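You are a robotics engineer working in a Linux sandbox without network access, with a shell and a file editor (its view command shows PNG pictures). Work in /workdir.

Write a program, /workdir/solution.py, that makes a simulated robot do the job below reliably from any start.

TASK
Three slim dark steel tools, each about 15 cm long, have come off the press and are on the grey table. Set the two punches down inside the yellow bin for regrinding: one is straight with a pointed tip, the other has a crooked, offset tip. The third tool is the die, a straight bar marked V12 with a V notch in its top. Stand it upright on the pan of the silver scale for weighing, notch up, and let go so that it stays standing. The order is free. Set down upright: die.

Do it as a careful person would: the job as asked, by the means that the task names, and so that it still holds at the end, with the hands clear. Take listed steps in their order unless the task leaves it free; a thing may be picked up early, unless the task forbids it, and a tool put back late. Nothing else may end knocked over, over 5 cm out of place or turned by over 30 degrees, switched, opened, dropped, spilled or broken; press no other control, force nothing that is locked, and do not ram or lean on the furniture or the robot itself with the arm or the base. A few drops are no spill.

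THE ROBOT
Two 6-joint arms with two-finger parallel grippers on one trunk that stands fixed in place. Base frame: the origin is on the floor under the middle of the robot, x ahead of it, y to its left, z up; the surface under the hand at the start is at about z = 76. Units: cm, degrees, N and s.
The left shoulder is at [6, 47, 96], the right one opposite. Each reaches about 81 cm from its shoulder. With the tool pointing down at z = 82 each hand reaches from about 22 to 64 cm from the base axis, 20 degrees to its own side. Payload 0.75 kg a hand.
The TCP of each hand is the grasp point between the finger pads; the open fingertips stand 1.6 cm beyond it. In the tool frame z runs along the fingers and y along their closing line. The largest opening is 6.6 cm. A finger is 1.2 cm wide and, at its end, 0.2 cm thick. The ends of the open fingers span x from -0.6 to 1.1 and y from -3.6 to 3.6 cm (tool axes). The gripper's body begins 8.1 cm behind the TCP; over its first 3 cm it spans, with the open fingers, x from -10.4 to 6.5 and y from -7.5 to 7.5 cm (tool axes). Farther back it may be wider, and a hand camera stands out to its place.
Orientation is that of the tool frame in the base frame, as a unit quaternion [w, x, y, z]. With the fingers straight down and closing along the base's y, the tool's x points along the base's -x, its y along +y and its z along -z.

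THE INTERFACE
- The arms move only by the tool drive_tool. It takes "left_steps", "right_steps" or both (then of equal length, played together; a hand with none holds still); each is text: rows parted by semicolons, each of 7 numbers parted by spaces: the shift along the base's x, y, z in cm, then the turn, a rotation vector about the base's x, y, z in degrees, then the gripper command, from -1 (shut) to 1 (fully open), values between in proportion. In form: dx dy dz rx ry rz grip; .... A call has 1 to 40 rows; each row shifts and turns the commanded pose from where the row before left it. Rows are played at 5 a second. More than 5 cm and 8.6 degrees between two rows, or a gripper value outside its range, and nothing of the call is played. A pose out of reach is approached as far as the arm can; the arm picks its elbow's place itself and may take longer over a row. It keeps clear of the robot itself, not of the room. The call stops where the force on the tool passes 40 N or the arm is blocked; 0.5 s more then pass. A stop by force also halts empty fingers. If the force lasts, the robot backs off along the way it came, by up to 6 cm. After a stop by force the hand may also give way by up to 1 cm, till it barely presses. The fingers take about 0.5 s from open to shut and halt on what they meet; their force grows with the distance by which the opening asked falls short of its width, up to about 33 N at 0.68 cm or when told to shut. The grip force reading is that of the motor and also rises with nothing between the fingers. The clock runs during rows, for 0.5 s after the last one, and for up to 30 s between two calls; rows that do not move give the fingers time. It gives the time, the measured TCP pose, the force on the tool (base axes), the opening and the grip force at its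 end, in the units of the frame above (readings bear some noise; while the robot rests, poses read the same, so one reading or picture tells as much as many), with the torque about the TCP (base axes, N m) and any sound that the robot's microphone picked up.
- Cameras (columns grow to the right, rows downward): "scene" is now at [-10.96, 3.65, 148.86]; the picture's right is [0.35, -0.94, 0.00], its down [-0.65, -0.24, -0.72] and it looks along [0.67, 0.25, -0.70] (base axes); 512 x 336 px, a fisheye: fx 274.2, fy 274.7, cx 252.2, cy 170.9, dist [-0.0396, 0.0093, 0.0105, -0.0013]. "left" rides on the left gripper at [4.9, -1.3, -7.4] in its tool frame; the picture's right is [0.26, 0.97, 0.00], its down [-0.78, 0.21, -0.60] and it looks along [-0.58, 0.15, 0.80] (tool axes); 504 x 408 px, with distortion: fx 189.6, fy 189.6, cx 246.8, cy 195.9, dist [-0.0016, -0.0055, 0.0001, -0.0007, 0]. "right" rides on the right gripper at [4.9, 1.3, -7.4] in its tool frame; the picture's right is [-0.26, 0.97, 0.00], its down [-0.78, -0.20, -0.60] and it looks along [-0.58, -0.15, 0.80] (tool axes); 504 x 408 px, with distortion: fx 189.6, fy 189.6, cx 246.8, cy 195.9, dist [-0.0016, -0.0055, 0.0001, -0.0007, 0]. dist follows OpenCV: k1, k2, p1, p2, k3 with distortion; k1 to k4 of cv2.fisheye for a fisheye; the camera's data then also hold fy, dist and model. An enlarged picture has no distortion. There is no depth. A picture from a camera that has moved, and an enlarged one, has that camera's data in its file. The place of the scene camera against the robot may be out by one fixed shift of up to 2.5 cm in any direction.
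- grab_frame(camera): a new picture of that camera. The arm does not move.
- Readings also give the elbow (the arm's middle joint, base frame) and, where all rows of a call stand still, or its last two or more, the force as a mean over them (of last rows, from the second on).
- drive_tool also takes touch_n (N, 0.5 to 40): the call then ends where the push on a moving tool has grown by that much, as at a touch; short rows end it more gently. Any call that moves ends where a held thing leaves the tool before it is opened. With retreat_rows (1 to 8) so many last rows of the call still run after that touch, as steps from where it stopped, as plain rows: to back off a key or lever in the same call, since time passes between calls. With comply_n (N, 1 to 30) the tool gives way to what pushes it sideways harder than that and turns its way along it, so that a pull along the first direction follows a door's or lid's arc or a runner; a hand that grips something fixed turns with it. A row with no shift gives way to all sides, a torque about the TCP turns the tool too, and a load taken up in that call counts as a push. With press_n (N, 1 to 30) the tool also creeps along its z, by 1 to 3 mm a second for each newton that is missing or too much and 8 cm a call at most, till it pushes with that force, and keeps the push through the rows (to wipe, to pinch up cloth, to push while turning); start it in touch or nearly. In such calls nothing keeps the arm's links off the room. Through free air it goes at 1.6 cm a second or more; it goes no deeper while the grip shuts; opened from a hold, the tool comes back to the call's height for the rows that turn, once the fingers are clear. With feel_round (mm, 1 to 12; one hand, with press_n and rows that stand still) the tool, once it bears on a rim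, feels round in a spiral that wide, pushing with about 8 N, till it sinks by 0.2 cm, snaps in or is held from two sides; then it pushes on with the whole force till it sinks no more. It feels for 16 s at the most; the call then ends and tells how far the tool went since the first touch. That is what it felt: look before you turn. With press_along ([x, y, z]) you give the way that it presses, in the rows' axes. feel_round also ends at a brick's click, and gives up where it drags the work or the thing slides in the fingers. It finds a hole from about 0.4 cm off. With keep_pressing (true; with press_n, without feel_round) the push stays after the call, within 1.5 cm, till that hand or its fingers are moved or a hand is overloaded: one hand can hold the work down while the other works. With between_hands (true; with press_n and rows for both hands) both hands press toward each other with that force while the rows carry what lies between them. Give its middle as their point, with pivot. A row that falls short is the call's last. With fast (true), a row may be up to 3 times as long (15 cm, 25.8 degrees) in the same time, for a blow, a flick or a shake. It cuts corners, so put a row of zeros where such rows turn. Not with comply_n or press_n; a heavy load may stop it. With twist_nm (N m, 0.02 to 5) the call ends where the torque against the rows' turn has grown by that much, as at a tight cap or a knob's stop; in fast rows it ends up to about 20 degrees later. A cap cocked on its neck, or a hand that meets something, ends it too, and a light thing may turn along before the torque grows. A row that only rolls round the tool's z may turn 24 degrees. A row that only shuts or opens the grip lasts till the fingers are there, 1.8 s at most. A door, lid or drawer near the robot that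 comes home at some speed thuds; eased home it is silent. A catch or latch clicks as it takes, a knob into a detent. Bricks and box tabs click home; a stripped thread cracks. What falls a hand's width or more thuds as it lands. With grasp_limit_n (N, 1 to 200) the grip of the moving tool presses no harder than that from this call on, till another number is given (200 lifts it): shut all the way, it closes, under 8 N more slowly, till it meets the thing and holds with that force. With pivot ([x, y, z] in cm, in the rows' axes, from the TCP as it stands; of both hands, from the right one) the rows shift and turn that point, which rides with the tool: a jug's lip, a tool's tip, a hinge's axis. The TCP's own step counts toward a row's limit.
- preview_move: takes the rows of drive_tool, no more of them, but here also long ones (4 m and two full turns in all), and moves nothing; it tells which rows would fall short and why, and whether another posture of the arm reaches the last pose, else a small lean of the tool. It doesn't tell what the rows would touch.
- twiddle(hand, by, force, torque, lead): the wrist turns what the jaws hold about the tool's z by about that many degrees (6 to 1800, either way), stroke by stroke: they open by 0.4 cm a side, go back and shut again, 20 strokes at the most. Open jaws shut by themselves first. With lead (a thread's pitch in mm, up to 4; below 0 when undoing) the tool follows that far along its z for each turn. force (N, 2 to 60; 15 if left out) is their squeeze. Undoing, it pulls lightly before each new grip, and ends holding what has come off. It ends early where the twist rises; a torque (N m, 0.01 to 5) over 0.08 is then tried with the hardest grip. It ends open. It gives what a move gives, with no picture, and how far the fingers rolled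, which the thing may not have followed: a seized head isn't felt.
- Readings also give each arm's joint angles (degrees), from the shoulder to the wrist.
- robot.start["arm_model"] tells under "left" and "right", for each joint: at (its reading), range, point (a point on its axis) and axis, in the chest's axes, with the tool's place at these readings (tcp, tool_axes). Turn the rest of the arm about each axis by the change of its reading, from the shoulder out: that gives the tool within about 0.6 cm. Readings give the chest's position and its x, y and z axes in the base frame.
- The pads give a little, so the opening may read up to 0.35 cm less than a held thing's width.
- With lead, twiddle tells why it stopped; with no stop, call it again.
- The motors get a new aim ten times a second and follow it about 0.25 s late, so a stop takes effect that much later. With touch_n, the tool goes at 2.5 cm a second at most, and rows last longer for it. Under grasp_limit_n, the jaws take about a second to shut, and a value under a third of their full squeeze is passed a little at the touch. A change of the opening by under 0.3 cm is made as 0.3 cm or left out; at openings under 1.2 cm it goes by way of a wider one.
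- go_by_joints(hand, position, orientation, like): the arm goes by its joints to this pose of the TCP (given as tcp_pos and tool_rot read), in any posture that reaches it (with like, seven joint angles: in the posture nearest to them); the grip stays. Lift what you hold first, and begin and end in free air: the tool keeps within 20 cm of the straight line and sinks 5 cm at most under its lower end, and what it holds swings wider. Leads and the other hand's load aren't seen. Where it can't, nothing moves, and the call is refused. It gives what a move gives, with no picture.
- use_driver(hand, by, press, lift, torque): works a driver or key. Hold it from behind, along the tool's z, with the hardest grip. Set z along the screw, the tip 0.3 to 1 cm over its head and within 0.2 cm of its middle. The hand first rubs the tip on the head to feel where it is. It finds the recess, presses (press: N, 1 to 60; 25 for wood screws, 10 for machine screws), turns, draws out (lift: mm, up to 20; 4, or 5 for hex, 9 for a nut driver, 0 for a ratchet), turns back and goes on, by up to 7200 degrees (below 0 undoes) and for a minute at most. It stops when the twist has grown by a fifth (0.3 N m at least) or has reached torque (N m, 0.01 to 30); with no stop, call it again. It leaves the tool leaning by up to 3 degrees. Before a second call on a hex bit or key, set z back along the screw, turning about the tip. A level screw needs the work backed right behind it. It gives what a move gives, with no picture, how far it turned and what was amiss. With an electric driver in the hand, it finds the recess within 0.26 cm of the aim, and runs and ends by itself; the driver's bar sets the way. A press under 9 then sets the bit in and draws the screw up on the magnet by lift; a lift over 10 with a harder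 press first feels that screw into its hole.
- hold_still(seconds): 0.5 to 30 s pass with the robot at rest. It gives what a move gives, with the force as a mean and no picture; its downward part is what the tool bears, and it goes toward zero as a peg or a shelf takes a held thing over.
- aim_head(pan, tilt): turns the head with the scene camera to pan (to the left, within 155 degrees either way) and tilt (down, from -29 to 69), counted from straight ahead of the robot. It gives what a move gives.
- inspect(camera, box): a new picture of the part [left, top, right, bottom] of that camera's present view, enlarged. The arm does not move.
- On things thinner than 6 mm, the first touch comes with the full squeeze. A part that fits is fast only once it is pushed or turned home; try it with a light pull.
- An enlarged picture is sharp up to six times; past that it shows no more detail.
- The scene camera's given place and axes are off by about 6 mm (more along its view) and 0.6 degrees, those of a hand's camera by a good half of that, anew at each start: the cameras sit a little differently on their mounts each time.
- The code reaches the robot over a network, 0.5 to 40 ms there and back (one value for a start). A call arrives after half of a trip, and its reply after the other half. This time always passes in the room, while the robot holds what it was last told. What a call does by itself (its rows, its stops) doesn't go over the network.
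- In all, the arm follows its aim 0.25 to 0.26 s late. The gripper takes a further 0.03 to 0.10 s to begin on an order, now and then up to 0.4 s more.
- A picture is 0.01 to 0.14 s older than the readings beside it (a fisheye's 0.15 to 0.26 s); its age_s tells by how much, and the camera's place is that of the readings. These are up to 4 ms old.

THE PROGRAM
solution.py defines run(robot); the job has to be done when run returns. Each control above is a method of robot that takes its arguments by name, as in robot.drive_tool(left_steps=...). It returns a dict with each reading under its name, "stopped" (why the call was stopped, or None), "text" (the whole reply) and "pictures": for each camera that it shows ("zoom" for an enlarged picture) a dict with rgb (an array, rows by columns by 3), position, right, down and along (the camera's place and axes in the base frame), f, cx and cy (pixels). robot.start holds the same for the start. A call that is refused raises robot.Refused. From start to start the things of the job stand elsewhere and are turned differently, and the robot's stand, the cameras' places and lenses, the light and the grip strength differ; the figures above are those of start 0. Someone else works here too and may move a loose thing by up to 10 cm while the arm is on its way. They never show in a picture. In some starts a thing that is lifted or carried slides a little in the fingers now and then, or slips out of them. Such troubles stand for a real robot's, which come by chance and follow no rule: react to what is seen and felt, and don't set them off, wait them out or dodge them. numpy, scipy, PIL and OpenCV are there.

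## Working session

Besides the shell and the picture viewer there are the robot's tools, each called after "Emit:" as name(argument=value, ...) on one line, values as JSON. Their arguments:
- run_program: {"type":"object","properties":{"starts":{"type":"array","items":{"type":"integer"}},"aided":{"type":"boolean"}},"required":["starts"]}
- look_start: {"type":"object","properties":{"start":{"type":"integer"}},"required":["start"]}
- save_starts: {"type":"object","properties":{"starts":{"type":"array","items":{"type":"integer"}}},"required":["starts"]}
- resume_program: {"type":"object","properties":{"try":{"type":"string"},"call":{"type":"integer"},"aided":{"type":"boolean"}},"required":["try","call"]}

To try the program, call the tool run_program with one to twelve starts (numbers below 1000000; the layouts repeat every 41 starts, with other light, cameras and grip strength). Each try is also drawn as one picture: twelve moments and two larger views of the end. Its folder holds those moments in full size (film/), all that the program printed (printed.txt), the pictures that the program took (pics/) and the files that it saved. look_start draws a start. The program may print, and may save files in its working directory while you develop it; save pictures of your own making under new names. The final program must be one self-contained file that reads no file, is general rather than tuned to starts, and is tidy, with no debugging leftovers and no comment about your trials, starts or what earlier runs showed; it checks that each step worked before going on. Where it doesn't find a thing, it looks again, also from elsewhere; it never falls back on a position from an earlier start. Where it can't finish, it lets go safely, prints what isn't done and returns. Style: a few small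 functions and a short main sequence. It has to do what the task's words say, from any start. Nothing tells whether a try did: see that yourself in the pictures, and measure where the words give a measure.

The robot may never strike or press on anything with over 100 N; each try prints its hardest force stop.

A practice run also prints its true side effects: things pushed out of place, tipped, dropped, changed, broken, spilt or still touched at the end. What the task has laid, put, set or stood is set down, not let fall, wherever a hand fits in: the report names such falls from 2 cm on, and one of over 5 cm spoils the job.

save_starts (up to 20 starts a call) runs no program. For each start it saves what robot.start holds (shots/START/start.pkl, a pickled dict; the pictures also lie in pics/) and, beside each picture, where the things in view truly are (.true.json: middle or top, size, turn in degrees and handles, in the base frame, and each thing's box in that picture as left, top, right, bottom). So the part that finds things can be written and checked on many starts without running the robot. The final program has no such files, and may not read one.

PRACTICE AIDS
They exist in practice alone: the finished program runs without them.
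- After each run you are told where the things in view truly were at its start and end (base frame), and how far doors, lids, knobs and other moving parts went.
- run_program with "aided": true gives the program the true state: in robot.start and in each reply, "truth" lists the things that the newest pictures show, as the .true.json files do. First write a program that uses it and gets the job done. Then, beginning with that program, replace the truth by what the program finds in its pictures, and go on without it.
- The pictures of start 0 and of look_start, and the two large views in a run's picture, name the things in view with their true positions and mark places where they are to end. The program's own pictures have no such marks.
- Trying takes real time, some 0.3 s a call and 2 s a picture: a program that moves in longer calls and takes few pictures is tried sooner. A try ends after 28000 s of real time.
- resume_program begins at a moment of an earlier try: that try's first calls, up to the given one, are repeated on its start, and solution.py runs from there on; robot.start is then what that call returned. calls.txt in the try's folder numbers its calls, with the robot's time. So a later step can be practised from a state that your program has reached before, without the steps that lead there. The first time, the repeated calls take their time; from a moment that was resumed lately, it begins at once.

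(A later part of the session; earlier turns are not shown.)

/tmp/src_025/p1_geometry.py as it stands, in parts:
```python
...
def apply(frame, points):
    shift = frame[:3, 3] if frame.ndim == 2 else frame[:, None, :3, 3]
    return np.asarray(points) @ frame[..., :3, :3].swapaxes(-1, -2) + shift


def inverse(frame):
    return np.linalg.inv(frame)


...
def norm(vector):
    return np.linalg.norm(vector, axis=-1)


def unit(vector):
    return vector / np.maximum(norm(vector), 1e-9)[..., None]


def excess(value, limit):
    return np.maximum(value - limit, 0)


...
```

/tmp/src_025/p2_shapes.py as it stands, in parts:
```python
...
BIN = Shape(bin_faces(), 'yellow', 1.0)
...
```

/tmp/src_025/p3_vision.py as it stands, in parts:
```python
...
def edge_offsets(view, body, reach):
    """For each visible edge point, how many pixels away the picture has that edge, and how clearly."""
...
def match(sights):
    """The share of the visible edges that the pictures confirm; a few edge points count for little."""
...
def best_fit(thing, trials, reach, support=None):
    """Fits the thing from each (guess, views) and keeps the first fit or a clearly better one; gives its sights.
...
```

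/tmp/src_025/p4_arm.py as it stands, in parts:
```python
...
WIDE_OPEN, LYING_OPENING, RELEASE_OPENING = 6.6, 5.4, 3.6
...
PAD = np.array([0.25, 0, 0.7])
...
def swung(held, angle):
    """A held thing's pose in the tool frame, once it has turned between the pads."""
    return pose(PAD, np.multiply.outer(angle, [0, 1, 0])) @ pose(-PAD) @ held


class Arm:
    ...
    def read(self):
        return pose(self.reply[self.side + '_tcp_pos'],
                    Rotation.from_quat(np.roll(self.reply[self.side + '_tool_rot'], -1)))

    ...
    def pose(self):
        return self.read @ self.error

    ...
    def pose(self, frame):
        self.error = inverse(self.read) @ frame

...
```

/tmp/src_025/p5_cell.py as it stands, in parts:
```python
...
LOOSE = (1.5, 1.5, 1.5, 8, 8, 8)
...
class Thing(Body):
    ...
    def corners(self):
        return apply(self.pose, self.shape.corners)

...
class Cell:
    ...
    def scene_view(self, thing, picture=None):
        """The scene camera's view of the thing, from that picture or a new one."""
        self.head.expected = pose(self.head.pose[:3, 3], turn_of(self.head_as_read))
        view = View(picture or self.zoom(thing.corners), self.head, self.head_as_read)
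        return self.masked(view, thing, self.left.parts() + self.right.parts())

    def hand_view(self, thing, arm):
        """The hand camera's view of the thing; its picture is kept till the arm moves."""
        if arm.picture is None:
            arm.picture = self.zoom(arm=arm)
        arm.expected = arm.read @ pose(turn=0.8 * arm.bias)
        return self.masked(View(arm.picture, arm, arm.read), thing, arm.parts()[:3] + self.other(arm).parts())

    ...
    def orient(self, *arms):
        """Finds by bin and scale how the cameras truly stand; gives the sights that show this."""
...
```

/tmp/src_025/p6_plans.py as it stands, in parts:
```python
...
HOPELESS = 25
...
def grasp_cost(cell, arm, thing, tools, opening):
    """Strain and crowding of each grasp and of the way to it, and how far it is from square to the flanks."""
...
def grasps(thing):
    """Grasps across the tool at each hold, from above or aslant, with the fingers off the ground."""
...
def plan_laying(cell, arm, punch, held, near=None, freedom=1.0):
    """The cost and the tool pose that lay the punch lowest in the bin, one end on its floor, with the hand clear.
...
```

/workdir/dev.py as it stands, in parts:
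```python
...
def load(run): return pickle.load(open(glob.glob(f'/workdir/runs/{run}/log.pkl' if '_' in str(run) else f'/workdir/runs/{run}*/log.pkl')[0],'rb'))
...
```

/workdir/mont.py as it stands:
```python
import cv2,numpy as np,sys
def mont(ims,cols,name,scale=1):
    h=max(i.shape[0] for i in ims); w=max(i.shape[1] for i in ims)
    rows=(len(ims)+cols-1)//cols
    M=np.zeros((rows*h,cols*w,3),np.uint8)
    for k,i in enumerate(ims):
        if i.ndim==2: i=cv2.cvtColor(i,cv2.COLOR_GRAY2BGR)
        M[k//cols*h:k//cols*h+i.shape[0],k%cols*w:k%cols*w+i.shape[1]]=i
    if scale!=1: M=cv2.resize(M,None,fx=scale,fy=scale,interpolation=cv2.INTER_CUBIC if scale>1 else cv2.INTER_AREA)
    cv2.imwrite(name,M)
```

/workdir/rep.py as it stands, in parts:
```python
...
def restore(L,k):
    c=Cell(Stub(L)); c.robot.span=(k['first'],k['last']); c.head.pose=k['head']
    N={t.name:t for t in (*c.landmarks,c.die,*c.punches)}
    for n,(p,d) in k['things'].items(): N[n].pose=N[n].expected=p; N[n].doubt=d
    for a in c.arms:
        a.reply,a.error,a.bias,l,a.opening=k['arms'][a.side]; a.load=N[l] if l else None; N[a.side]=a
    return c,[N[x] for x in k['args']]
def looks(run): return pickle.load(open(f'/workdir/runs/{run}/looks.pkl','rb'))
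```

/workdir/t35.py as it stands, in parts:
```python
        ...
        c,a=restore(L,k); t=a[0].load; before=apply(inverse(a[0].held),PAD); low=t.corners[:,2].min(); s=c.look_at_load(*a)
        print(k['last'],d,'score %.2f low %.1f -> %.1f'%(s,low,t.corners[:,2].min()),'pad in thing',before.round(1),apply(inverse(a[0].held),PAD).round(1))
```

```bash
cd /workdir; cat src/p3_vision.py; cat src/p1_geometry.py
```

```text
# ---------------------------------------------------------------- fitting shapes to pictures

HIDDEN = 9
FAVOUR = 0.05


class Body:
    """A pose that a fit may move away from where it is expected, within `doubt` (cm and degrees, base axes)."""

    def __init__(self, expected, doubt, shape=None):
        self.pose, self.expected, self.doubt, self.shape = expected, expected, doubt, shape


class View:
    """An enlarged picture, taken by a camera that rides on the body `carrier`."""

    def __init__(self, picture, carrier, carrier_as_read):
        self.f, self.centre = picture['f'], np.array([picture['cx'], picture['cy']])
        self.carrier, self.mount = carrier, inverse(carrier_as_read) @ camera_pose(picture)
        self.rgb = picture['rgb'].astype(np.float32)
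        self.hidden = np.zeros(self.rgb.shape[:2], np.uint8)
        self.slopes, self.directions = {}, {}

    @property
    def camera(self):
        return self.carrier.pose @ self.mount

    def pixels(self, points):
        local = apply(inverse(self.camera), points)
        return local[..., :2] / np.maximum(local[..., 2:], 0.5) * self.f + self.centre

    def paint(self, canvas, points, value):
        corners = np.clip(self.pixels(points), -2e4, 2e4)
        cv2.fillPoly(canvas, [np.int32(corners * 16)], value, shift=4)

    def slope(self, look, blur):
        """The gradient of the picture as that look shows in it, in contrast per blur length."""
        if (look, blur) not in self.slopes:
            red, green, blue = np.moveaxis(self.rgb, -1, 0)
            if look == 'yellow':
                image = np.clip(np.log((np.minimum(red, green * 1.2) + 12) / (blue + 12)), 0.15, 0.75)
            else:
                image = np.log((red + green + blue) / 3 + 15)
            image = cv2.GaussianBlur(image, (0, 0), blur)
            self.slopes[look, blur] = np.dstack(np.gradient(image)[::-1]) * np.float32(2.5 * blur)
        return self.slopes[look, blur]

    def direction(self, look, blur):
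        """The same with strong edges held down, and none where the view is hidden."""
        if (look, blur) not in self.directions:
            slope = self.slope(look, blur) * (self.hidden == 0)[..., None]
            self.directions[look, blur] = slope / (norm(slope)[..., None] + np.float32(0.1))
        return self.directions[look, blur]


def camera_pose(picture):
    axes = np.transpose([picture['right'], picture['down'], picture['along']])
    return pose(picture['position'], Rotation.from_matrix(axes))


def sample(image, pixels, outside=0, mode=cv2.INTER_LINEAR):
    return cv2.remap(image, np.float32(pixels), None, mode, borderValue=outside)


def visible_edges(view, shape, frame, masked=True):
    """Edge points that the view shows: places, picture normals toward the brighter side, and if that side is known."""
    eye = apply(inverse(frame), view.camera[:3, 3])
    facing = np.flatnonzero(((eye - shape.middles) * shape.normals).sum(1) > 0)
    tones = np.zeros(view.hidden.shape, np.int16)
    for i in sorted(facing, key=lambda i: (len(shape.faces[i]) > 4, -norm(eye - shape.middles[i]))):
        shiny = frame[2, :3] @ shape.normals[i] > 0.6
        view.paint(tones, apply(frame, shape.faces[i]), 2 if shape.look != 'dark' else 1 if shiny else -2)
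    if masked:
        tones[view.hidden > 0] = HIDDEN
    points = apply(frame, shape.points)
    pixels = view.pixels(points)
    along = unit(view.pixels(points + 0.05 * shape.tangents @ frame[:3, :3].T) - pixels)
    normals = along[:, ::-1] * (1, -1)
    sides = pixels[:, None] + normals[:, None] * [[1.5], [-1.5]]
    ahead, behind = sample(tones, sides, HIDDEN, cv2.INTER_NEAREST).T
    seen = (ahead != behind) & (ahead != HIDDEN) & (behind != HIDDEN) & (apply(inverse(view.camera), points)[:, 2] > 2)
    return points[seen], (normals * np.sign(ahead - behind)[:, None])[seen], (abs(ahead - behind) > 1)[seen]


def edge_offsets(view, body, reach):
    """For each visible edge point, how many pixels away the picture has that edge, and how clearly."""
    points, normals, signed = visible_edges(view, body.shape, body.pose)
    if not len(points):
        return points, normals, np.zeros(0), np.zeros(0)
    span = np.linspace(-1, 1, 21)
    probes = view.pixels(points)[:, None] + normals[:, None] * (span * reach)[:, None]
    blur = 1.2 if reach < 8 else 2.0
    contrast = (sample(view.slope(body.shape.look, blur), probes) * normals[:, None]).sum(-1)
    contrast = np.where(signed[:, None], np.maximum(contrast, 0), abs(contrast))
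    contrast[sample(view.hidden, probes, 1, cv2.INTER_NEAREST) > 0] = 0
    best = np.clip(np.argmax(np.sqrt(contrast) * (1 - 0.5 * span ** 2), 1), 1, len(span) - 2)
    rows = np.arange(len(best))
    before, peak, after = (contrast[rows, best + i] for i in (-1, 0, 1))
    between = np.clip((after - before) / np.maximum(2 * (2 * peak - before - after), 1e-6), -1, 1)
    return points, normals, (span[best] + 0.1 * between) * reach, peak ** 2 / (peak ** 2 + 0.08 ** 2)


def bodies_in(sights):
    return list(dict.fromkeys(body for view, thing in sights for body in (view.carrier, thing)))


def fit(sights, reach, bodies=None):
    """Moves the bodies, or all things and cameras, till the edges of each (view, thing) lie on those in the picture."""
    bodies = bodies or bodies_in(sights)
    inverse_doubt = 1 / np.concatenate([body.doubt for body in bodies])
    for reach in np.r_[np.geomspace(reach, 3, 9), 3, 3]:
        normal = np.diag(inverse_doubt ** 2)
        wish = np.concatenate([step_between(body.pose, body.expected) for body in bodies]) * inverse_doubt ** 2
        for view, thing in sights:
            points, normals, offsets, clarity = edge_offsets(view, thing, reach)
            local = apply(inverse(view.camera), points)
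            pull = np.c_[normals, -(normals * local[:, :2]).sum(1) / local[:, 2]] * view.f / local[:, 2:]
            pull = pull @ view.camera[:3, :3].T
            rows = np.hstack([np.c_[pull, np.radians(np.cross(points - body.pose[:3, 3], pull))]
                              * ((body is thing) - (body is view.carrier)) for body in bodies])
            weights = clarity / (1 + (offsets / (0.3 * reach)) ** 2) / (0.5 * reach) ** 2
            normal += rows.T @ (rows * weights[:, None])
            wish += rows.T @ (weights * offsets)
        damping = np.tile([1, 1, 1, 0.05, 0.05, 0.05], len(bodies)) * 0.3
        for body, step in zip(bodies, np.linalg.solve(normal + np.diag(damping), wish).reshape(-1, 6)):
            body.pose = stepped(body.pose, step)


def match(sights):
    """The share of the visible edges that the pictures confirm; a few edge points count for little."""
    confirmed, total = 0, 15
    for view, thing in sights:
        points, _, offsets, clarity = edge_offsets(view, thing, 4.0)
        slack = 1 + 0.06 * view.f / norm(points - view.camera[:3, 3])
        confirmed, total = confirmed + (clarity / (1 + (offsets / slack) ** 4)).sum(), total + len(points)
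    return confirmed / total


def best_fit(thing, trials, reach, support=None):
    """Fits the thing from each (guess, views) and keeps the first fit or a clearly better one; gives its sights.

    With supporting sights of other things, the cameras are fitted along with it.
    """
    everything = bodies_in([(view, thing) for _, views in trials for view in views] + (support or []))
    before, outcomes = [body.pose for body in everything], []
    for guess, views in trials:
        for body, frame in zip(everything, before):
            body.pose = frame
        thing.pose = thing.expected = guess
        sights = [(view, thing) for view in views]
        fit(sights + (support or []), reach, [thing] if support is None else None)
        outcomes.append((match(sights), sights, [body.pose for body in everything]))
    _, sights, after = max(outcomes, key=lambda outcome: outcome[0] + FAVOUR * (outcome is outcomes[0]))
    for body, frame in zip(everything, after):
        body.pose = frame
    thing.expected = thing.pose
    return sights


def agreement(view, shape, frame, moves, blur):
    """How well the picture shows the shape after each of the moves (base frame) from that pose."""
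    points, normals, signed = visible_edges(view, shape, frame, masked=False)
    if len(points) < 15:
        return np.zeros(len(moves))
    keep = slice(None, None, 1 + len(points) // 80)
    to_camera = np.float32(inverse(view.camera) @ moves)[:, :3].reshape(-1, 4)
    local = (np.float32(np.insert(points[keep], 3, 1, axis=1)) @ to_camera.T).reshape(-1, len(moves), 3)
    pixels = local[..., :2] / np.maximum(local[..., 2:], 0.5) * view.f + np.float32(view.centre)
    alike = np.einsum('psk,pk->ps', sample(view.direction(shape.look, blur), pixels), np.float32(normals[keep]))
    return np.where(signed[keep, None], alike, abs(alike)).mean(0)


def search(view, shape, starts, half, cell, count=3):
    """Slides each start pose over the table by up to `half`; gives the (score, pose) that the picture shows best."""
    axis = np.arange(-half, half + cell / 2, cell)
    shifts = box(axis, axis, (0,))
    blur = round(max(1.2, 0.4 * cell * view.f / norm(starts[0][:3, 3] - view.camera[:3, 3])), 1)
    scores = np.array([agreement(view, shape, start, pose(shifts), blur) for start in starts])
    found = []
    for _ in range(count):
        start, shift = np.unravel_index(scores.argmax(), scores.shape)
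        found.append((scores.max(), stepped(starts[start], shifts[shift])))
        alike = [norm(step_between(other, starts[start])[3:]) < 25 for other in starts]
        scores[np.ix_(alike, norm(shifts - shifts[shift]) < 2.5)] = -1
    return found


def align(hand, sights):
    """Finds how a hand truly stands by what its camera shows: fits it from where it is and from the likeliest turns."""
    outcomes, guesses = [], [hand.pose]
    hand.pose, eye = hand.expected, sights[0][0].camera[:3, 3]
    turns = box(*[np.arange(-7.5, 8, 1.5)] * 3)
    moves = pose(eye, turns) @ pose(-eye)
    scores = sum(agreement(view, thing.shape, thing.pose, inverse(moves), 2.5) for view, thing in sights)
    scores -= (norm(turns) / 40) ** 2
    for _ in range(3):
        guesses.append(moves[scores.argmax()] @ hand.expected)
        scores[norm(turns - turns[scores.argmax()]) < 3.5] = -1
    for hand.pose in guesses:
        fit(sights, 14, [hand])
        outcomes.append((match(sights) - (norm(step_between(hand.expected, hand.pose)[3:]) / 25) ** 2, hand.pose))
    hand.pose = max(outcomes, key=lambda outcome: outcome[0])[1]
"""Stands the V12 die on the scale's pan, notch up, and lays the two punches in the yellow bin.

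Things are found by fitting the edges of their shapes to the pictures. The same fit, on bin and scale, shows how the
cameras and the soft arms truly stand. Each step is checked, and a thing that is moved or lost is sought again.
"""
from contextlib import suppress
from functools import cache, partial
from itertools import compress, product

import cv2
import numpy as np
from scipy.spatial import ConvexHull
from scipy.spatial.transform import Rotation

TABLE = 76.0
UP = np.array([0.0, 0.0, 1.0])


# ---------------------------------------------------------------- poses (4 x 4 matrices, cm and degrees)

def pose(at=(0, 0, 0), turn=(0, 0, 0)):
    """The pose at a place, turned by a rotation or a rotation vector. Stacks of either give a stack of poses."""
    matrix = (turn if isinstance(turn, Rotation) else Rotation.from_rotvec(turn, degrees=True)).as_matrix()
    out = np.zeros(np.broadcast_shapes(np.shape(at)[:-1], matrix.shape[:-2]) + (4, 4))
    out[..., :3, :3], out[..., :3, 3], out[..., 3, 3] = matrix, at, 1
    return out


def turn_of(frame):
    return Rotation.from_matrix(frame[..., :3, :3])


def apply(frame, points):
    shift = frame[:3, 3] if frame.ndim == 2 else frame[:, None, :3, 3]
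    return np.asarray(points) @ frame[..., :3, :3].swapaxes(-1, -2) + shift


def inverse(frame):
    return np.linalg.inv(frame)


def step_between(start, end):
    """Shift and rotation vector, in base axes, that take one pose to the other."""
    return np.r_[end[:3, 3] - start[:3, 3], (turn_of(end) * turn_of(start).inv()).as_rotvec(degrees=True)]


def stepped(frame, step):
    step = np.r_[step, np.zeros(6 - len(step))]
    return pose(frame[:3, 3] + step[:3], Rotation.from_rotvec(step[3:], degrees=True) * turn_of(frame))


def norm(vector):
    return np.linalg.norm(vector, axis=-1)


def unit(vector):
    return vector / np.maximum(norm(vector), 1e-9)[..., None]


def excess(value, limit):
    return np.maximum(value - limit, 0)


def bearing(vector):
    return np.degrees(np.arctan2(vector[..., 1], vector[..., 0]))


def box(xs, ys, zs):
    return np.array([(x, y, z) for x in xs for y in ys for z in zs], float)
```

```bash
cd /workdir; export OMP_NUM_THREADS=1 OPENBLAS_NUM_THREADS=1; cat dev.py | head -20; cat > t36.py <<'E'
from rep import *
import sys,glob,os,re
runs=sorted(os.path.basename(p) for pat in sys.argv[1:] for p in glob.glob('/workdir/runs/'+pat))
for run in runs:
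    K=looks(run); txt=open(f'runs/{run}/dbg.txt').read().split('\n')
    sc={int(l[1:4]):float(l.split('look_at_load')[1].split()[0]) for l in txt if 'look_at_load' in l}
    seq=[]
    def flush():
        global seq
        if seq: print(run[4:].ljust(9),' | '.join(seq))
        seq=[]
    for i,k in enumerate(K):
        side=k['args'][0]
        if k['name']!='look_at_load' or k['arms'][side][3]=='die': flush(); continue
        rep,err,_,name,_=k['arms'][side]
        P=pose(rep[side+'_tcp_pos'],Rotation.from_quat(np.roll(rep[side+'_tool_rot'],-1)))@err
        held=inverse(P)@k['things'][name][0]; pad=apply(inverse(held),PAD)
        long=-np.sign(pad[0])*held[:3,0]
        ang=np.degrees(np.arctan2(long[0],long[2]))
        nb=K[i+1]['things']['bin'][0]; b=k['things']['bin'][0]
        if not seq: seq.append('%s %s w%.1f'%(side[0],name[:3],rep[side+'_grip_width']))
        seq.append('a%.0f p%.1f,%.1f,%.1f s%.2f%s'%(ang,*pad,sc[k['last']],' BIN%.1f'%norm(nb[:2,3]-b[:2,3]) if norm(nb[:2,3]-b[:2,3])>0.8 else ''))
    flush()
E
python3 t36.py '02[345]_*' | cut -c1-220 | head -100
```

```text
import glob,pickle,json,time
for _f in sorted(glob.glob('/workdir/src/p*.py')): exec(compile(open(_f).read(),_f,'exec'))
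from mont import mont
np.set_printoptions(precision=2,suppress=True,linewidth=170)
def load(run): return pickle.load(open(glob.glob(f'/workdir/runs/{run}/log.pkl' if '_' in str(run) else f'/workdir/runs/{run}*/log.pkl')[0],'rb'))
def read_pose(o,h):
    q=o[h+'_tool_rot']; return pose(o[h+'_tcp_pos'],Rotation.from_quat([*q[1:],q[0]]))
def undist(p):
    if p.get('dist') is None: return p
    K=np.array([[p['f'],0,p['cx']],[0,p['fy'],p['cy']],[0,0,1]])
    return dict(p,rgb=cv2.undistort(p['rgb'],K,np.array(p['dist'],float)))
def show(view,things,gain=1.6,s=1):
    im=np.clip(view.rgb[...,::-1]*gain,0,255).astype(np.uint8); im[view.hidden>0,2]=90
    im=cv2.resize(im,None,fx=s,fy=s,interpolation=cv2.INTER_CUBIC)
    for t in things:
        P,N,off,cl=edge_offsets(view,t,4.)
        for q,o,c in zip((view.pixels(P)+.5)*s-.5,off,cl):
            cv2.circle(im,tuple(np.int32(q*16)),14,(0,255,0) if c>.4 and abs(o)<1.5 else (0,0,255),-1,cv2.LINE_AA,4)
    return im
def true_pose(t):
start82   l str w2.4 | a72 p2.2,-0.3,0.3 s0.75 BIN1.6 | a66 p2.3,-0.2,0.1 s0.73 | a67 p2.3,-0.2,0.1 s0.65
start82   r off w1.8 | a72 p2.7,0.9,0.8 s0.65 BIN1.1 | a73 p2.8,1.3,1.1 s0.59 | a82 p3.2,1.6,1.4 s0.65
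start83   l str w2.4 | a53 p2.7,0.4,0.0 s0.75 | a45 p2.6,0.2,-0.1 s0.80 | a67 p2.8,0.2,-0.1 s0.66
start83   r off w2.8 | a-71 p-3.4,-0.6,0.2 s0.80 | a-71 p-3.4,-0.5,0.1 s0.81 | a-83 p-3.4,-0.5,0.1 s0.64
start84   l str w2.3 | a-72 p3.5,0.2,0.5 s0.62 BIN0.9 | a-15 p4.1,-0.0,-0.2 s0.61 | a-47 p4.1,-0.0,-0.2 s0.59
start84   l off w2.8 | a-63 p-3.7,-0.5,0.7 s0.73 | a-64 p-3.9,-0.4,0.7 s0.62 | a-71 p-4.7,-0.5,0.2 s0.55
start85   l str w2.3 | a-71 p3.1,0.0,0.6 s0.67 | a-72 p3.3,0.0,0.7 s0.67 | a-73 p3.3,0.0,0.8 s0.65
start85   r off w1.8 | a74 p2.3,0.9,0.4 s0.72 BIN1.4 | a66 p2.9,0.9,1.0 s0.70 | a80 p2.9,0.8,0.9 s0.67
start86   l str w2.4 | a53 p2.5,-0.0,0.6 s0.83 BIN1.1 | a52 p2.5,-0.3,0.4 s0.68 | a68 p2.6,-0.3,0.3 s0.71
start86   r off w1.8 | a-46 p3.1,1.0,0.5 s0.67 | a-45 p3.2,1.1,0.4 s0.75 | a-47 p3.2,1.1,0.4 s0.66
start87   l str w2.3 | a54 p2.7,0.1,0.3 s0.83 BIN1.4 | a46 p2.6,-0.1,0.1 s0.76 | a69 p2.6,-0.1,0.1 s0.60
start87   r off w1.8 | a-63 p3.3,0.9,0.6 s0.76 | a-58 p3.2,0.8,0.5 s0.76 | a-63 p3.3,0.9,0.7 s0.64
start88   l str w2.8 | a-80 p-3.7,0.1,0.2 s0.54 | a-22 p-2.5,0.2,0.5 s0.65 | a-22 p-1.8,0.8,0.6 s0.52
start88   r off w1.9 | a-68 p3.1,0.9,1.1 s0.29 | a-71 p4.9,1.0,0.8 s0.55 BIN1.2 | a-73 p4.2,1.4,0.5 s0.49
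start89   l str w2.3 | a-71 p3.0,-0.1,0.2 s0.57 BIN1.0 | a-66 p3.1,-0.4,0.2 s0.68 | a-70 p3.2,-0.3,0.3 s0.65
start89   r off w1.8 | a55 p2.7,0.8,0.7 s0.63 BIN1.4 | a50 p3.4,1.0,0.9 s0.65 | a54 p3.2,0.9,0.8 s0.60
start90   l str w2.4 | a70 p2.9,-0.3,0.4 s0.83 | a70 p2.8,0.2,-0.1 s0.78 | a71 p2.7,0.2,0.2 s0.72
start90   r off w2.8 | a89 p-3.5,-0.5,1.0 s0.70 | a87 p-3.5,-0.3,1.0 s0.71 | a91 p-3.4,-0.3,1.1 s0.68
start91   l str w2.4 | a-45 p3.0,0.2,1.0 s0.79 | a-45 p3.0,0.3,1.0 s0.72 | a-74 p3.1,0.3,1.0 s0.55
start91   r off w1.8 | a-71 p3.3,1.1,0.4 s0.62 | a-70 p3.4,0.9,0.4 s0.46 | a-73 p3.6,0.9,0.7 s0.58
start92   l str w2.4 | a70 p2.8,-0.2,0.5 s0.74 BIN0.8 | a62 p2.7,-0.0,0.1 s0.77 | a69 p2.7,-0.1,0.2 s0.68
start92   l off w2.8 | a-64 p-3.9,-0.6,0.7 s0.80 | a-62 p-3.7,-0.6,0.6 s0.71 | a-73 p-3.9,-0.6,0.8 s0.62
start93   l str w2.4 | a-45 p3.0,0.5,0.5 s0.64 BIN0.8 | a-45 p3.2,0.5,0.4 s0.64 BIN1.2 | a-69 p2.9,0.4,0.6 s0.60
start93   r off w2.8 | a90 p-3.5,-0.6,0.3 s0.62 | a88 p-3.9,-0.8,0.1 s0.73 | a90 p-3.6,-0.9,0.3 s0.66
start100  l str w2.4 | a53 p2.8,0.4,0.3 s0.55 | a54 p2.7,0.3,0.2 s0.68 | a69 p3.0,0.3,0.5 s0.74
start100  r off w1.8 | a-71 p3.3,0.8,0.3 s0.69 BIN0.9 | a-72 p3.4,1.1,0.4 s0.64 | a-80 p3.5,1.1,0.4 s0.66
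start101  l str w2.3 | a-71 p3.4,0.0,0.2 s0.69 | a-11 p3.5,-0.2,-0.5 s0.81 | a-41 p3.7,-0.1,-0.5 s0.69
start101  r off w2.8 | a-64 p-3.7,-0.6,0.8 s0.60 BIN0.8 | a-65 p-3.4,-0.2,0.7 s0.59 | a-73 p-3.5,-0.1,0.9 s0.65
start102  l str w2.4 | a73 p2.7,-0.4,0.6 s0.74 | a67 p3.0,0.4,0.4 s0.66 | a71 p2.9,0.4,0.5 s0.64
start102  r off w1.8 | a-72 p3.4,1.0,1.0 s0.67 | a-66 p3.5,0.6,0.9 s0.54 | a-81 p4.5,0.4,2.0 s0.61 | a-84 p3.6,0.6,-0.5 s0.66 | a-85 p3.6,0.6,-0.0 s0.63 | a-89 p3.7,0.6,0.0 s0.65 | a-56 p3.4,0.5,-0.3 s0.63 | a-71 p3.7,0.
start103  l str w2.3 | a53 p2.9,0.2,1.3 s0.33 | a67 p2.9,0.3,1.3 s0.64 | a-39 p4.3,0.4,0.9 s0.69
start103  r off w1.8 | a73 p2.4,1.1,0.5 s0.64 | a74 p2.6,1.1,0.8 s0.63 | a96 p2.8,1.5,1.6 s0.63
start104  l str w2.4 | a62 p2.8,0.3,0.6 s0.76 | a60 p2.8,0.2,0.3 s0.70 | a70 p2.9,0.1,0.2 s0.59
start104  r off w1.8 | a73 p3.0,0.9,0.9 s0.68 | a73 p3.0,0.7,1.2 s0.67 | a90 p3.1,0.8,1.8 s0.56
start105  l str w2.4 | a70 p2.9,0.1,0.2 s0.78 BIN0.9 | a71 p3.1,0.5,-0.1 s0.43 BIN1.2 | a73 p3.0,0.6,0.0 s0.50
start105  r off w1.8 | a-45 p3.2,0.9,0.6 s0.76 BIN0.8 | a-44 p3.5,0.9,0.6 s0.77 | a-44 p3.2,0.9,0.4 s0.76
start94   l str w2.3 | a70 p2.7,0.1,0.6 s0.73 | a71 p2.7,0.3,0.4 s0.74 | a71 p2.6,0.3,0.5 s0.68
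start94   r off w1.8 | a54 p2.8,1.0,0.5 s0.74 BIN1.1 | a53 p3.3,0.6,0.7 s0.70 | a58 p3.3,0.6,0.9 s0.72
start95   l str w2.4 | a63 p2.7,0.3,1.1 s0.75 BIN0.9 | a59 p2.7,-0.3,1.0 s0.69 | a73 p2.8,-0.3,1.2 s0.65
start95   r off w1.8 | a-63 p3.5,0.9,0.8 s0.72 BIN0.9 | a-51 p3.8,1.4,0.8 s0.72 | a-84 p3.8,1.4,0.7 s0.64
start96   l str w2.4 | a54 p2.8,-0.1,1.0 s0.71 | a52 p2.7,0.0,0.7 s0.74 | a70 p2.8,0.0,0.7 s0.66
start96   l off w2.8 | a-63 p-3.6,-0.6,0.8 s0.66 | a-63 p-3.5,-0.5,0.7 s0.59 | a-71 p-3.6,-0.5,0.9 s0.57
start97   l str w2.3 | a63 p2.9,-0.0,1.3 s0.73 | a61 p2.7,-0.1,0.8 s0.69 | a73 p2.7,-0.1,0.9 s0.71
start97   l off w2.8 | a-63 p-3.7,-0.4,0.7 s0.66 | a-64 p-3.6,-0.6,0.7 s0.65 | a-71 p-3.8,-0.7,0.9 s0.53
start98   l str w2.3 | a-72 p3.0,0.3,0.4 s0.78 BIN0.8 | a-73 p3.0,-0.1,0.4 s0.67 | a-76 p3.7,0.2,1.2 s0.66
start98   r off w1.9 | a62 p2.8,1.1,0.4 s0.68 | a57 p3.3,1.0,-1.0 s0.68 | a63 p2.8,0.6,-0.2 s0.68
start99   l str w2.4 | a55 p3.1,0.2,0.4 s0.62 BIN1.1 | a16 p2.4,-0.2,-0.0 s0.64 | a52 p2.2,-0.2,-0.0 s0.66
start99   r off w1.8 | a-72 p3.4,1.0,0.8 s0.72 | a-71 p3.5,0.8,0.7 s0.66 | a-76 p3.5,0.8,0.9 s0.65
start106  l str w2.3 | a63 p2.8,0.1,0.9 s0.73 BIN1.0 | a59 p2.9,-0.1,0.6 s0.73 | a71 p2.9,-0.1,0.7 s0.59
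start106  r off w1.8 | a54 p2.7,0.9,0.9 s0.74 | a50 p3.5,1.1,0.8 s0.64 | a53 p3.1,0.9,0.8 s0.62
start107  l str w2.3 | a-45 p2.9,0.2,0.1 s0.62 BIN0.9 | a-44 p2.9,-0.4,-0.0 s0.66 | a-65 p2.9,-0.3,0.1 s0.63
start107  l off w2.7 | a-73 p-4.0,-0.6,1.3 s0.71 | a-23 p-4.7,0.0,1.1 s0.76 | a-68 p-5.0,-0.1,1.1 s0.65
start108  l str w2.3 | a70 p2.8,-0.1,0.7 s0.81 | a71 p2.5,-0.3,0.4 s0.70 | a74 p2.6,-0.3,0.4 s0.67
start108  r off w1.8 | a-45 p3.1,1.1,0.7 s0.75 | a-45 p3.1,0.6,0.6 s0.73 | a-46 p3.3,0.6,0.8 s0.71
start109  l str w2.3 | a-45 p2.9,0.3,0.5 s0.59 BIN1.0 | a-45 p2.7,-0.2,0.5 s0.63 | a-68 p2.8,-0.2,0.5 s0.67
start109  r off w1.9 | a54 p2.5,1.1,0.6 s0.60 | a54 p2.9,1.2,0.6 s0.48 BIN0.8 | a55 p3.1,1.3,1.0 s0.59
start110  l str w2.3 | a-63 p3.2,-0.0,0.2 s0.50 | a-62 p3.4,-0.2,0.2 s0.66 | a-75 p4.8,0.3,0.9 s0.67
start110  r off w1.8 | a73 p2.8,1.0,0.7 s0.70 BIN1.1 | a73 p2.9,1.1,1.3 s0.69 | a79 p2.9,0.8,1.1 s0.67
start111  l str w2.3 | a62 p2.9,-0.1,0.3 s0.72 | a54 p2.9,0.2,-0.1 s0.76 | a67 p2.9,0.2,-0.0 s0.71
start111  r off w1.8 | a-64 p3.3,0.8,0.3 s0.58 | a-92 p3.2,0.5,-0.1 s0.34 BIN0.8 | a-86 p3.4,0.9,0.2 s0.43 | a-81 p4.3,1.1,1.2 s0.50 BIN2.8 | a-62 p3.2,0.9,0.0 s0.53 BIN2.1 | a-69 p2.9,0.9,-0.3 s0.51
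start112  l str w2.3 | a-72 p3.2,0.0,0.0 s0.69 | a-71 p3.2,0.3,0.1 s0.73 | a-71 p3.2,0.3,0.2 s0.67
start112  l off w2.8 | a-64 p-4.0,-0.6,0.2 s0.64 | a-65 p-4.0,-0.7,0.2 s0.69 | a-74 p-4.0,-0.7,0.3 s0.69
start113  l str w2.4 | a54 p2.5,-0.2,-0.3 s0.50 | a52 p2.6,0.0,-0.4 s0.59 | a63 p2.6,0.1,-0.7 s0.55
start113  l off w2.8 | a-63 p-3.7,-0.2,0.1 s0.68 BIN1.0 | a-66 p-3.8,-0.6,0.1 s0.73 | a-69 p-3.9,-0.7,0.2 s0.66
start114  l str w2.3 | a62 p2.9,-0.1,1.4 s0.75 BIN1.0 | a60 p2.9,-0.4,1.3 s0.72 | a75 p2.9,-0.5,1.3 s0.64
start114  r off w1.8 | a-54 p3.2,0.8,0.5 s0.76 BIN1.1 | a-55 p3.2,0.9,0.5 s0.57 | a-57 p3.2,0.9,0.5 s0.64
start115  l str w2.4 | a62 p2.6,0.1,0.6 s0.82 | a60 p2.6,-0.2,0.5 s0.79 | a70 p2.6,-0.1,0.5 s0.70
start115  r off w1.8 | a-71 p3.4,1.0,1.4 s0.79 | a-73 p3.4,1.0,1.4 s0.58 | a-88 p3.5,1.0,1.7 s0.66
start116  l str w2.3 | a54 p2.9,0.0,1.1 s0.67 | a50 p3.0,-0.1,0.6 s0.78 | a72 p2.9,-0.1,0.8 s0.69
start116  l off w2.8 | a-55 p-3.8,-0.7,0.6 s0.67 BIN1.3 | a-56 p-3.7,-0.6,0.6 s0.63 | a-72 p-3.8,-0.6,0.8 s0.54
start117  l str w2.4 | a54 p2.6,-0.1,1.1 s0.80 BIN1.0 | a53 p2.4,-0.1,0.8 s0.81 | a68 p2.3,-0.1,0.9 s0.76
start117  r off w1.8 | a72 p2.6,0.9,0.8 s0.65 | a76 p2.6,1.0,1.6 s0.69 | a86 p2.8,0.9,1.2 s0.57
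```

```bash
cd /workdir; export OMP_NUM_THREADS=1 OPENBLAS_NUM_THREADS=1; cat > t37.py <<'E'
from rep import *
import sys,glob,os
runs=sorted(os.path.basename(p) for pat in sys.argv[1:] for p in glob.glob('/workdir/runs/'+pat))
for run in runs:
    K=looks(run); L=load(run); seen=set()
    for k in K:
        if k['name']!='look_at' or 'punch' not in k['args'][0] or k['args'][0] in seen: continue
        seen.add(k['args'][0]); cell,a=restore(L,k); punch=a[0]
        tools=grasps(punch)
        toward=(unit(punch.middle-tools[:,:3,3])*tools[:,:3,2]).sum(1)
        side=(unit(punch.middle-tools[:,:3,3])*tools[:,:3,0]).sum(1)>0
        out=[]
        for s in (True,False):
            opts=sorted([(c,arm,t) for arm in cell.arms for c,t,q in zip(grasp_cost(cell,arm,punch,tools,LYING_OPENING)+5*excess(.45,toward),tools,side) if q==s and c<HOPELESS],key=lambda o:o[0])
            best=(np.inf,)
            for c,arm,t in opts[:12]:
                if c+4.5<best[0]:
                    pl=plan_laying(cell,arm,punch,inverse(t)@punch.pose); 
                    if c+pl[0]<best[0]: best=(c+pl[0],c,arm.side[0],(pl[1]@pl[3])[2,3]-76)
            out.append(('front' if s else 'behind')+(' %5.1f grasp %4.1f %s mid %.1f'%best if len(best)>1 else ' none'))
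        print(run[4:].ljust(9),punch.name[:3],' | '.join(out),flush=True)
E
(python3 t37.py '023_*' '024_start9*' > /tmp/a1.txt &  python3 t37.py '024_start10*' '025_*' > /tmp/a2.txt; wait); cat /tmp/a1.txt /tmp/a2.txt | cut -c1-120
```

```text
start82   str front   3.8 grasp -0.0 l mid 3.8 | behind   3.7 grasp -0.0 l mid 3.6
start82   off front   6.1 grasp -0.0 r mid 5.7 | behind   6.2 grasp -0.0 r mid 5.4
start83   str front   3.9 grasp -0.0 l mid 3.7 | behind   3.7 grasp -0.0 l mid 3.7
start83   off front   6.3 grasp -0.0 r mid 5.9 | behind   6.4 grasp -0.0 r mid 6.2
start84   str front   3.9 grasp -0.0 l mid 3.8 | behind   3.7 grasp -0.0 l mid 3.7
start84   off front   6.6 grasp  0.0 r mid 6.1 | behind   3.6 grasp  0.0 l mid 3.5
start85   str front   3.9 grasp -0.0 l mid 3.7 | behind   3.7 grasp -0.0 l mid 3.7
start85   off front   6.2 grasp  0.6 r mid 5.6 | behind   6.4 grasp  0.0 r mid 6.1
start86   str front   4.0 grasp -0.0 l mid 3.8 | behind   3.9 grasp -0.0 l mid 3.6
start86   off front   5.3 grasp  0.1 r mid 4.7 | behind   4.3 grasp -0.0 r mid 4.3
start87   str front   3.9 grasp -0.0 l mid 3.8 | behind   3.7 grasp  0.0 l mid 3.7
start87   off front   4.2 grasp -0.0 r mid 4.2 | behind   4.1 grasp -0.0 r mid 4.0
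start88   str front   3.8 grasp -0.0 l mid 3.7 | behind   3.7 grasp -0.0 l mid 3.7
start88   off front   3.9 grasp -0.0 r mid 3.7 | behind   3.8 grasp -0.0 r mid 3.6
start89   str front   3.9 grasp  0.0 l mid 3.7 | behind   3.7 grasp -0.0 l mid 3.6
start89   off front   4.7 grasp -0.0 r mid 4.3 | behind   4.9 grasp -0.0 r mid 4.5
start90   str front   3.8 grasp -0.0 l mid 3.8 | behind   3.7 grasp -0.0 l mid 3.7
start90   off front   5.9 grasp  0.0 r mid 5.7 | behind   5.2 grasp  0.0 r mid 4.3
start91   str front   3.8 grasp -0.0 l mid 3.7 | behind   3.7 grasp -0.0 l mid 3.7
start91   off front   4.8 grasp  0.0 r mid 4.7 | behind   4.9 grasp -0.0 r mid 4.6
start92   str front   3.9 grasp -0.0 l mid 3.9 | behind   3.7 grasp -0.0 l mid 3.7
start92   off front   7.1 grasp -0.0 r mid 6.5 | behind   3.6 grasp  0.0 l mid 3.5
start93   str front   3.9 grasp -0.0 l mid 3.8 | behind   4.0 grasp -0.0 l mid 3.7
start93   off front   5.2 grasp -0.0 r mid 4.9 | behind   5.5 grasp  0.0 r mid 5.4
start94   str front   3.9 grasp -0.0 l mid 3.8 | behind   3.7 grasp -0.0 l mid 3.7
start94   off front   9.9 grasp  0.0 r mid 8.2 | behind   3.5 grasp -0.0 l mid 3.5
start95   str front   3.9 grasp -0.0 l mid 3.8 | behind   3.7 grasp -0.0 l mid 3.7
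start95   off front   6.0 grasp  0.0 r mid 5.7 | behind   5.5 grasp -0.0 r mid 4.4
start96   str front   4.0 grasp -0.0 l mid 3.8 | behind   3.9 grasp -0.0 l mid 3.7
start96   off front   9.5 grasp  0.0 r mid 7.6 | behind   3.6 grasp -0.0 l mid 3.5
start97   str front   3.9 grasp -0.0 l mid 3.8 | behind   3.7 grasp -0.0 l mid 3.6
start97   off front   8.5 grasp  0.1 r mid 8.0 | behind   3.6 grasp  0.0 l mid 3.5
start98   str front   3.9 grasp -0.0 l mid 3.7 | behind   3.8 grasp -0.0 l mid 3.7
start98   off front   3.9 grasp -0.0 r mid 3.8 | behind   3.8 grasp -0.0 r mid 3.6
start99   str front   4.0 grasp -0.0 l mid 3.8 | behind   4.0 grasp -0.0 l mid 3.8
start99   off front   7.9 grasp -0.0 r mid 7.2 | behind   7.4 grasp -0.0 r mid 7.1
start100  str front   4.0 grasp -0.0 l mid 3.8 | behind   3.7 grasp -0.0 l mid 3.7
start100  off front   7.4 grasp -0.0 r mid 6.8 | behind   6.4 grasp -0.0 r mid 6.2
start101  str front   3.7 grasp -0.0 l mid 3.7 | behind   3.7 grasp -0.0 l mid 3.7
start101  off front   3.9 grasp -0.0 r mid 3.7 | behind   3.7 grasp -0.0 r mid 3.7
start102  str front   3.9 grasp -0.0 l mid 3.8 | behind   3.8 grasp -0.0 l mid 3.7
start102  off front   4.9 grasp  0.0 r mid 4.4 | behind   4.8 grasp -0.0 r mid 4.4
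start103  str front   3.9 grasp -0.0 l mid 3.8 | behind   3.7 grasp -0.0 l mid 3.6
start103  off front   5.7 grasp  0.0 r mid 5.5 | behind   5.9 grasp  0.0 r mid 5.7
start104  str front   3.9 grasp -0.0 l mid 3.8 | behind   4.0 grasp -0.0 l mid 3.7
start104  off front   6.1 grasp -0.0 r mid 5.7 | behind   6.5 grasp  0.1 r mid 5.9
start105  str front   3.8 grasp -0.0 l mid 3.8 | behind   3.7 grasp  0.0 l mid 3.6
start105  off front   5.9 grasp  0.0 r mid 5.6 | behind   5.1 grasp -0.0 r mid 4.4
start106  str front   3.9 grasp -0.0 l mid 3.8 | behind   3.8 grasp -0.0 l mid 3.7
start106  off front   4.8 grasp  0.0 r mid 4.3 | behind   4.7 grasp -0.0 r mid 4.5
start107  str front   3.9 grasp -0.0 l mid 3.7 | behind   4.0 grasp -0.0 l mid 3.7
start107  off front  10.1 grasp  0.0 r mid 7.9 | behind   3.6 grasp  0.0 l mid 3.5
start108  str front   3.8 grasp -0.0 l mid 3.8 | behind   3.7 grasp -0.0 l mid 3.7
start108  off front   5.3 grasp  0.0 r mid 5.0 | behind   4.7 grasp  0.0 r mid 4.2
start109  str front   3.9 grasp -0.0 l mid 3.7 | behind   3.8 grasp -0.0 l mid 3.7
start109  off front   4.6 grasp -0.0 r mid 4.4 | behind   4.8 grasp -0.0 r mid 4.3
start110  str front   3.7 grasp -0.0 l mid 3.6 | behind   3.7 grasp -0.0 l mid 3.7
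start110  off front   5.7 grasp  0.0 r mid 5.4 | behind   5.9 grasp  0.0 r mid 5.5
start111  str front   3.9 grasp -0.0 l mid 3.7 | behind   4.3 grasp -0.0 l mid 4.2
start111  off front   7.1 grasp  0.0 r mid 6.6 | behind   3.7 grasp  0.0 l mid 3.5
start112  str front   3.8 grasp  0.0 l mid 3.8 | behind   3.8 grasp  0.0 l mid 3.7
start112  off front   5.5 grasp  1.4 l mid 4.0 | behind   3.6 grasp -0.0 l mid 3.5
start113  str front   4.0 grasp -0.0 l mid 3.9 | behind   3.7 grasp -0.0 l mid 3.7
start113  off front   7.4 grasp -0.0 r mid 7.0 | behind   3.6 grasp -0.0 l mid 3.5
start114  str front   3.9 grasp -0.0 l mid 3.8 | behind   3.9 grasp -0.0 l mid 3.7
start114  off front   8.4 grasp  0.1 r mid 7.6 | behind   8.1 grasp  0.0 r mid 7.6
start115  str front   4.0 grasp -0.0 l mid 3.8 | behind   3.7 grasp -0.0 l mid 3.7
start115  off front   7.4 grasp  0.6 r mid 6.2 | behind   6.4 grasp -0.0 r mid 6.3
start116  str front   4.0 grasp -0.0 l mid 3.8 | behind   3.9 grasp -0.0 l mid 3.7
start116  off front   9.2 grasp -0.0 r mid 7.9 | behind   3.7 grasp -0.0 l mid 3.5
start117  str front   4.0 grasp -0.0 l mid 3.8 | behind   3.7 grasp -0.0 l mid 3.6
start117  off front   5.2 grasp -0.0 r mid 4.3 | behind   5.5 grasp -0.0 r mid 5.1
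```

```bash
cd /workdir; export OMP_NUM_THREADS=1 OPENBLAS_NUM_THREADS=1; cat > t38.py <<'E'
import dev
from rep import *
import sys
run=sys.argv[1]; L=load(run)
def ang(held):
    pad=apply(inverse(held),PAD); long=-np.sign(pad[0])*held[:3,0]; return 'a%.0f r%.0f p%s'%(np.degrees(np.arctan2(long[0],long[2])),np.degrees(np.arcsin(long[1])),pad.round(1))
for k in looks(run):
    if k['name']!='look_at_load' or k['last'] not in map(int,sys.argv[2:]): continue
    c,a=restore(L,k); arm=a[0]; thing=arm.load; held=arm.held
    support=c.orient(arm); thing.pose,thing.doubt=arm.pose@held,LOOSE
    views=[c.hand_view(thing,arm),c.scene_view(thing)]
    print(k['last'],'prior',ang(held))
    for angle in sorted(range(-60,61,12),key=abs):
        S=best_fit(thing,[(arm.pose@swung(held,angle),views)],16)
        print('  ',angle,ang(arm.held),'%.2f'%match(S),[len(edge_offsets(v,thing,4.)[0]) for v in views],'low %.1f'%thing.corners[:,2].min())
E
python3 t38.py 025_start111 239 259; for r in 023_start84 023_start88 024_start101 025_start107 024_start99 024_start103; do echo $r; grep -A1 -h 'look_at_load.*punch' runs/$r/dbg.txt | grep look_at_load | cut -c1-125; done
```

```text
239 prior a-64 r-0 p[3.3 0.8 0.3]
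   0 a-65 r-2 p[3.3 0.7 0.4] 0.44 [23, 0] low 100.1
   -12 a-65 r2 p[ 3.2  0.9 -0. ] 0.44 [19, 2] low 100.4
   12 a-55 r3 p[3.3 0.9 0.6] 0.43 [19, 0] low 99.9
   -24 a-91 r-2 p[3.2 0.6 0.1] 0.54 [25, 0] low 99.0
   24 a-40 r0 p[3.1 0.7 0.2] 0.25 [11, 0] low 97.5
   -36 a-101 r-1 p[3.1 0.7 0.8] 0.46 [26, 0] low 98.0
   36 a-26 r-0 p[3.3 0.7 0.5] 0.08 [7, 0] low 95.1
   -48 a-110 r0 p[3.2 0.8 0.4] 0.35 [16, 0] low 98.0
   48 a-16 r0 p[ 4.  -0.9  0.5] 0.32 [49, 0] low 93.0
   -60 a-124 r1 p[3.5 1.  0.8] 0.35 [16, 0] low 97.8
   60 a-1 r3 p[ 3.5 -0.1 -0.2] 0.34 [55, 2] low 92.4
259 prior a-81 r5 p[4.3 1.1 1.2]
   0 a-83 r-1 p[4.5 0.9 1.6] 0.44 [23, 6] low 96.7
   -12 a-92 r-2 p[4.4 0.9 1.1] 0.44 [21, 5] low 97.3
   12 a-63 r1 p[ 3.   0.9 -0.4] 0.50 [19, 4] low 96.0
   -24 a-107 r1 p[4.  1.2 0.9] 0.27 [18, 13] low 97.5
   24 a-61 r3 p[ 3.   1.  -0.2] 0.48 [17, 3] low 95.7
   -36 a-117 r-1 p[4.2 1.  0.2] 0.40 [14, 4] low 97.9
   36 a-45 r7 p[3.4 1.4 0.7] 0.33 [22, 15] low 93.1
   -48 a-128 r-0 p[ 4.1  1.1 -0.1] 0.37 [13, 3] low 97.6
   48 a-29 r3 p[3.4 1.1 0.9] 0.30 [15, 5] low 91.0
   -60 a-138 r4 p[3.6 1.4 0.3] 0.35 [18, 9] low 96.6
   60 a-24 r1 p[3.6 1.  0.8] 0.35 [14, 13] low 90.3
023_start84
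[122 150.5] look_at_load 0.62 0.58 [0.57, 0.53] straight punch at [32.5  8.7 97.1] az -103 lean 19.6 low 89.53 ax [-18.9   3.
[128 156.7] look_at_load 0.61 0.59 [0.59, 0.22] straight punch at [37.   9.6 87.1] az 171 lean 31.6 low 79.97 | TRUE None yaw
[133 164.5] look_at_load 0.59 0.59 [0.59, 0.0] straight punch at [34.1 10.1 80. ] az 177 lean 66.4 low 76.15 | TRUE None yaw 
[168 225.5] look_at_load 0.73 0.69 [0.7, 0.66] offset punch at [31.3  6.9 99.7] az 176 lean 70.1 low 96.52 | TRUE None yaw No
[175 232.5] look_at_load 0.62 0.61 [0.38, 0.72] offset punch at [30.4  8.4 83.8] az 179 lean 59.9 low 79.45 | TRUE None yaw N
[180 238.4] look_at_load 0.55 0.51 [0.47, 0.55] offset punch at [29.8  8.8 79. ] az 177 lean 69.4 low 75.75 | TRUE None yaw N
023_start88
[132 165.8] look_at_load 0.54 0.55 [0.54, 0.0] straight punch at [40.4  1.2 97.3] az -78 lean 10.0 low 89.63 | TRUE None yaw 
[138 174.2] look_at_load 0.65 0.63 [0.55, 0.56] straight punch at [29.5 -1.  88.1] az -158 lean 23.5 low 80.70 | TRUE None ya
[143 181.1] look_at_load 0.52 0.46 [0.33, 0.61] straight punch at [32.4 -0.1 81.1] az -139 lean 58.9 low 76.44 | TRUE None ya
[231 333.1] look_at_load 0.29 0.31 [0.2, 0.24] offset punch at [36.2  4.1 99. ] az 163 lean 72.5 low 95.99 | TRUE None yaw No
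[238 338.9] look_at_load 0.55 0.48 [0.52, 0.29] offset punch at [32.5  5.  82.1] az 174 lean 49.3 low 76.52 | TRUE None yaw N
[244 346.1] look_at_load 0.49 0.49 [0.45, 0.36] offset punch at [33.9  2.9 79.1] az 176 lean 71.1 low 75.97 | TRUE None yaw N
024_start101
[120 154.8] look_at_load 0.69 0.68 [0.58, 0.65] straight punch at [34.4  3.1 97.2] az 84 lean 8.1 low 89.29 ax [4.4 6.8] | TR
[127 162.4] look_at_load 0.81 0.68 [0.61, 0.81] straight punch at [26.1  2.  86.5] az 99 lean 22.6 low 79.01 ax [21.7  3.7] |
[133 170.4] look_at_load 0.69 0.67 [0.56, 0.65] straight punch at [28.1  2.1 80.4] az 20 lean 63.9 low 76.23 | TRUE None yaw 
[213 327.6] look_at_load 0.60 0.51 [0.51, 0.56] offset punch at [30.7  3.  99.2] az 3 lean 73.0 low 96.14 | TRUE None yaw Non
[221 333.1] look_at_load 0.59 0.50 [0.55, 0.51] offset punch at [31.8  1.4 84. ] az -17 lean 61.8 low 79.79 | TRUE None yaw N
[227 338.8] look_at_load 0.65 0.56 [0.58, 0.59] offset punch at [30.7  1.8 80.2] az -25 lean 74.9 low 77.49 | TRUE None yaw N
025_start107
[121 139.8] look_at_load 0.62 0.56 [0.6, 0.51] straight punch at [38.1 11.6 98.5] az 154 lean 44.1 low 92.35 | TRUE None yaw 
[127 145.7] look_at_load 0.66 0.57 [0.53, 0.61] straight punch at [42.2 12.  85.4] az 159 lean 46.4 low 79.43 | TRUE None yaw
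[132 151.7] look_at_load 0.63 0.61 [0.61, 0.4] straight punch at [40.8 12.8 78.7] az 157 lean 72.5 low 75.58 | TRUE None yaw 
[166 209.6] look_at_load 0.71 0.67 [0.45, 0.68] offset punch at [39.5 12.6 96.8] az -160 lean 28.8 low 89.82 | TRUE None yaw 
[172 216.6] look_at_load 0.76 0.70 [0.43, 0.72] offset punch at [36.1 11.1 85.9] az -162 lean 30.8 low 79.11 | TRUE None yaw 
[177 226.1] look_at_load 0.65 0.55 [0.67, 0.52] offset punch at [39.1 12.1 79. ] az -157 lean 75.3 low 76.38 | TRUE None yaw 
024_start99
[122 161.5] look_at_load 0.62 0.50 [0.62, 0.34] straight punch at [46.6  8.  96.4] az -173 lean 27.9 low 89.13 | TRUE None ya
[129 167.8] look_at_load 0.64 0.64 [0.64, 0.0] straight punch at [48.5  8.  86.7] az -175 lean 30.5 low 79.60 | TRUE None yaw
[134 176.2] look_at_load 0.66 0.66 [0.66, 0.0] straight punch at [47.1  8.8 79.7] az -180 lean 74.4 low 76.87 | TRUE None yaw
[170 253.0] look_at_load 0.72 0.71 [0.55, 0.67] offset punch at [42.8 10.1 97.1] az -7 lean 28.9 low 89.93 | TRUE None yaw No
[177 258.7] look_at_load 0.66 0.64 [0.57, 0.45] offset punch at [42.3  8.  86.5] az 19 lean 27.3 low 79.37 | TRUE None yaw No
[182 264.6] look_at_load 0.65 0.62 [0.56, 0.43] offset punch at [42.   8.5 83.1] az 19 lean 32.4 low 76.20 | TRUE None yaw No
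024_start103
[207 290.4] look_at_load 0.33 0.33 [0.15, 0.42] straight punch at [41.8  7.4 97.1] az -126 lean 61.7 low 92.64 | TRUE None ya
[215 299.1] look_at_load 0.64 0.57 [0.54, 0.6] straight punch at [39.9  4.2 83.9] az -17 lean 10.0 low 76.07 ax [2.4 9.7] | T
[220 308.5] look_at_load 0.69 0.69 [0.57, 0.62] straight punch at [38.1  4.9 84.2] az -21 lean 14.9 low 76.41 ax [ 3.8 14.3] 
[346 531.5] look_at_load 0.64 0.60 [0.49, 0.64] offset punch at [42.5  5.7 97.9] az 60 lean 39.4 low 91.65 | TRUE None yaw No
[353 536.7] look_at_load 0.63 0.55 [0.45, 0.69] offset punch at [39.9  4.6 84.7] az 50 lean 42.9 low 78.52 | TRUE None yaw No
[358 542.7] look_at_load 0.63 0.61 [0.52, 0.56] offset punch at [41.1  5.5 81.3] az 52 lean 62.5 low 77.05 | TRUE None yaw No
```

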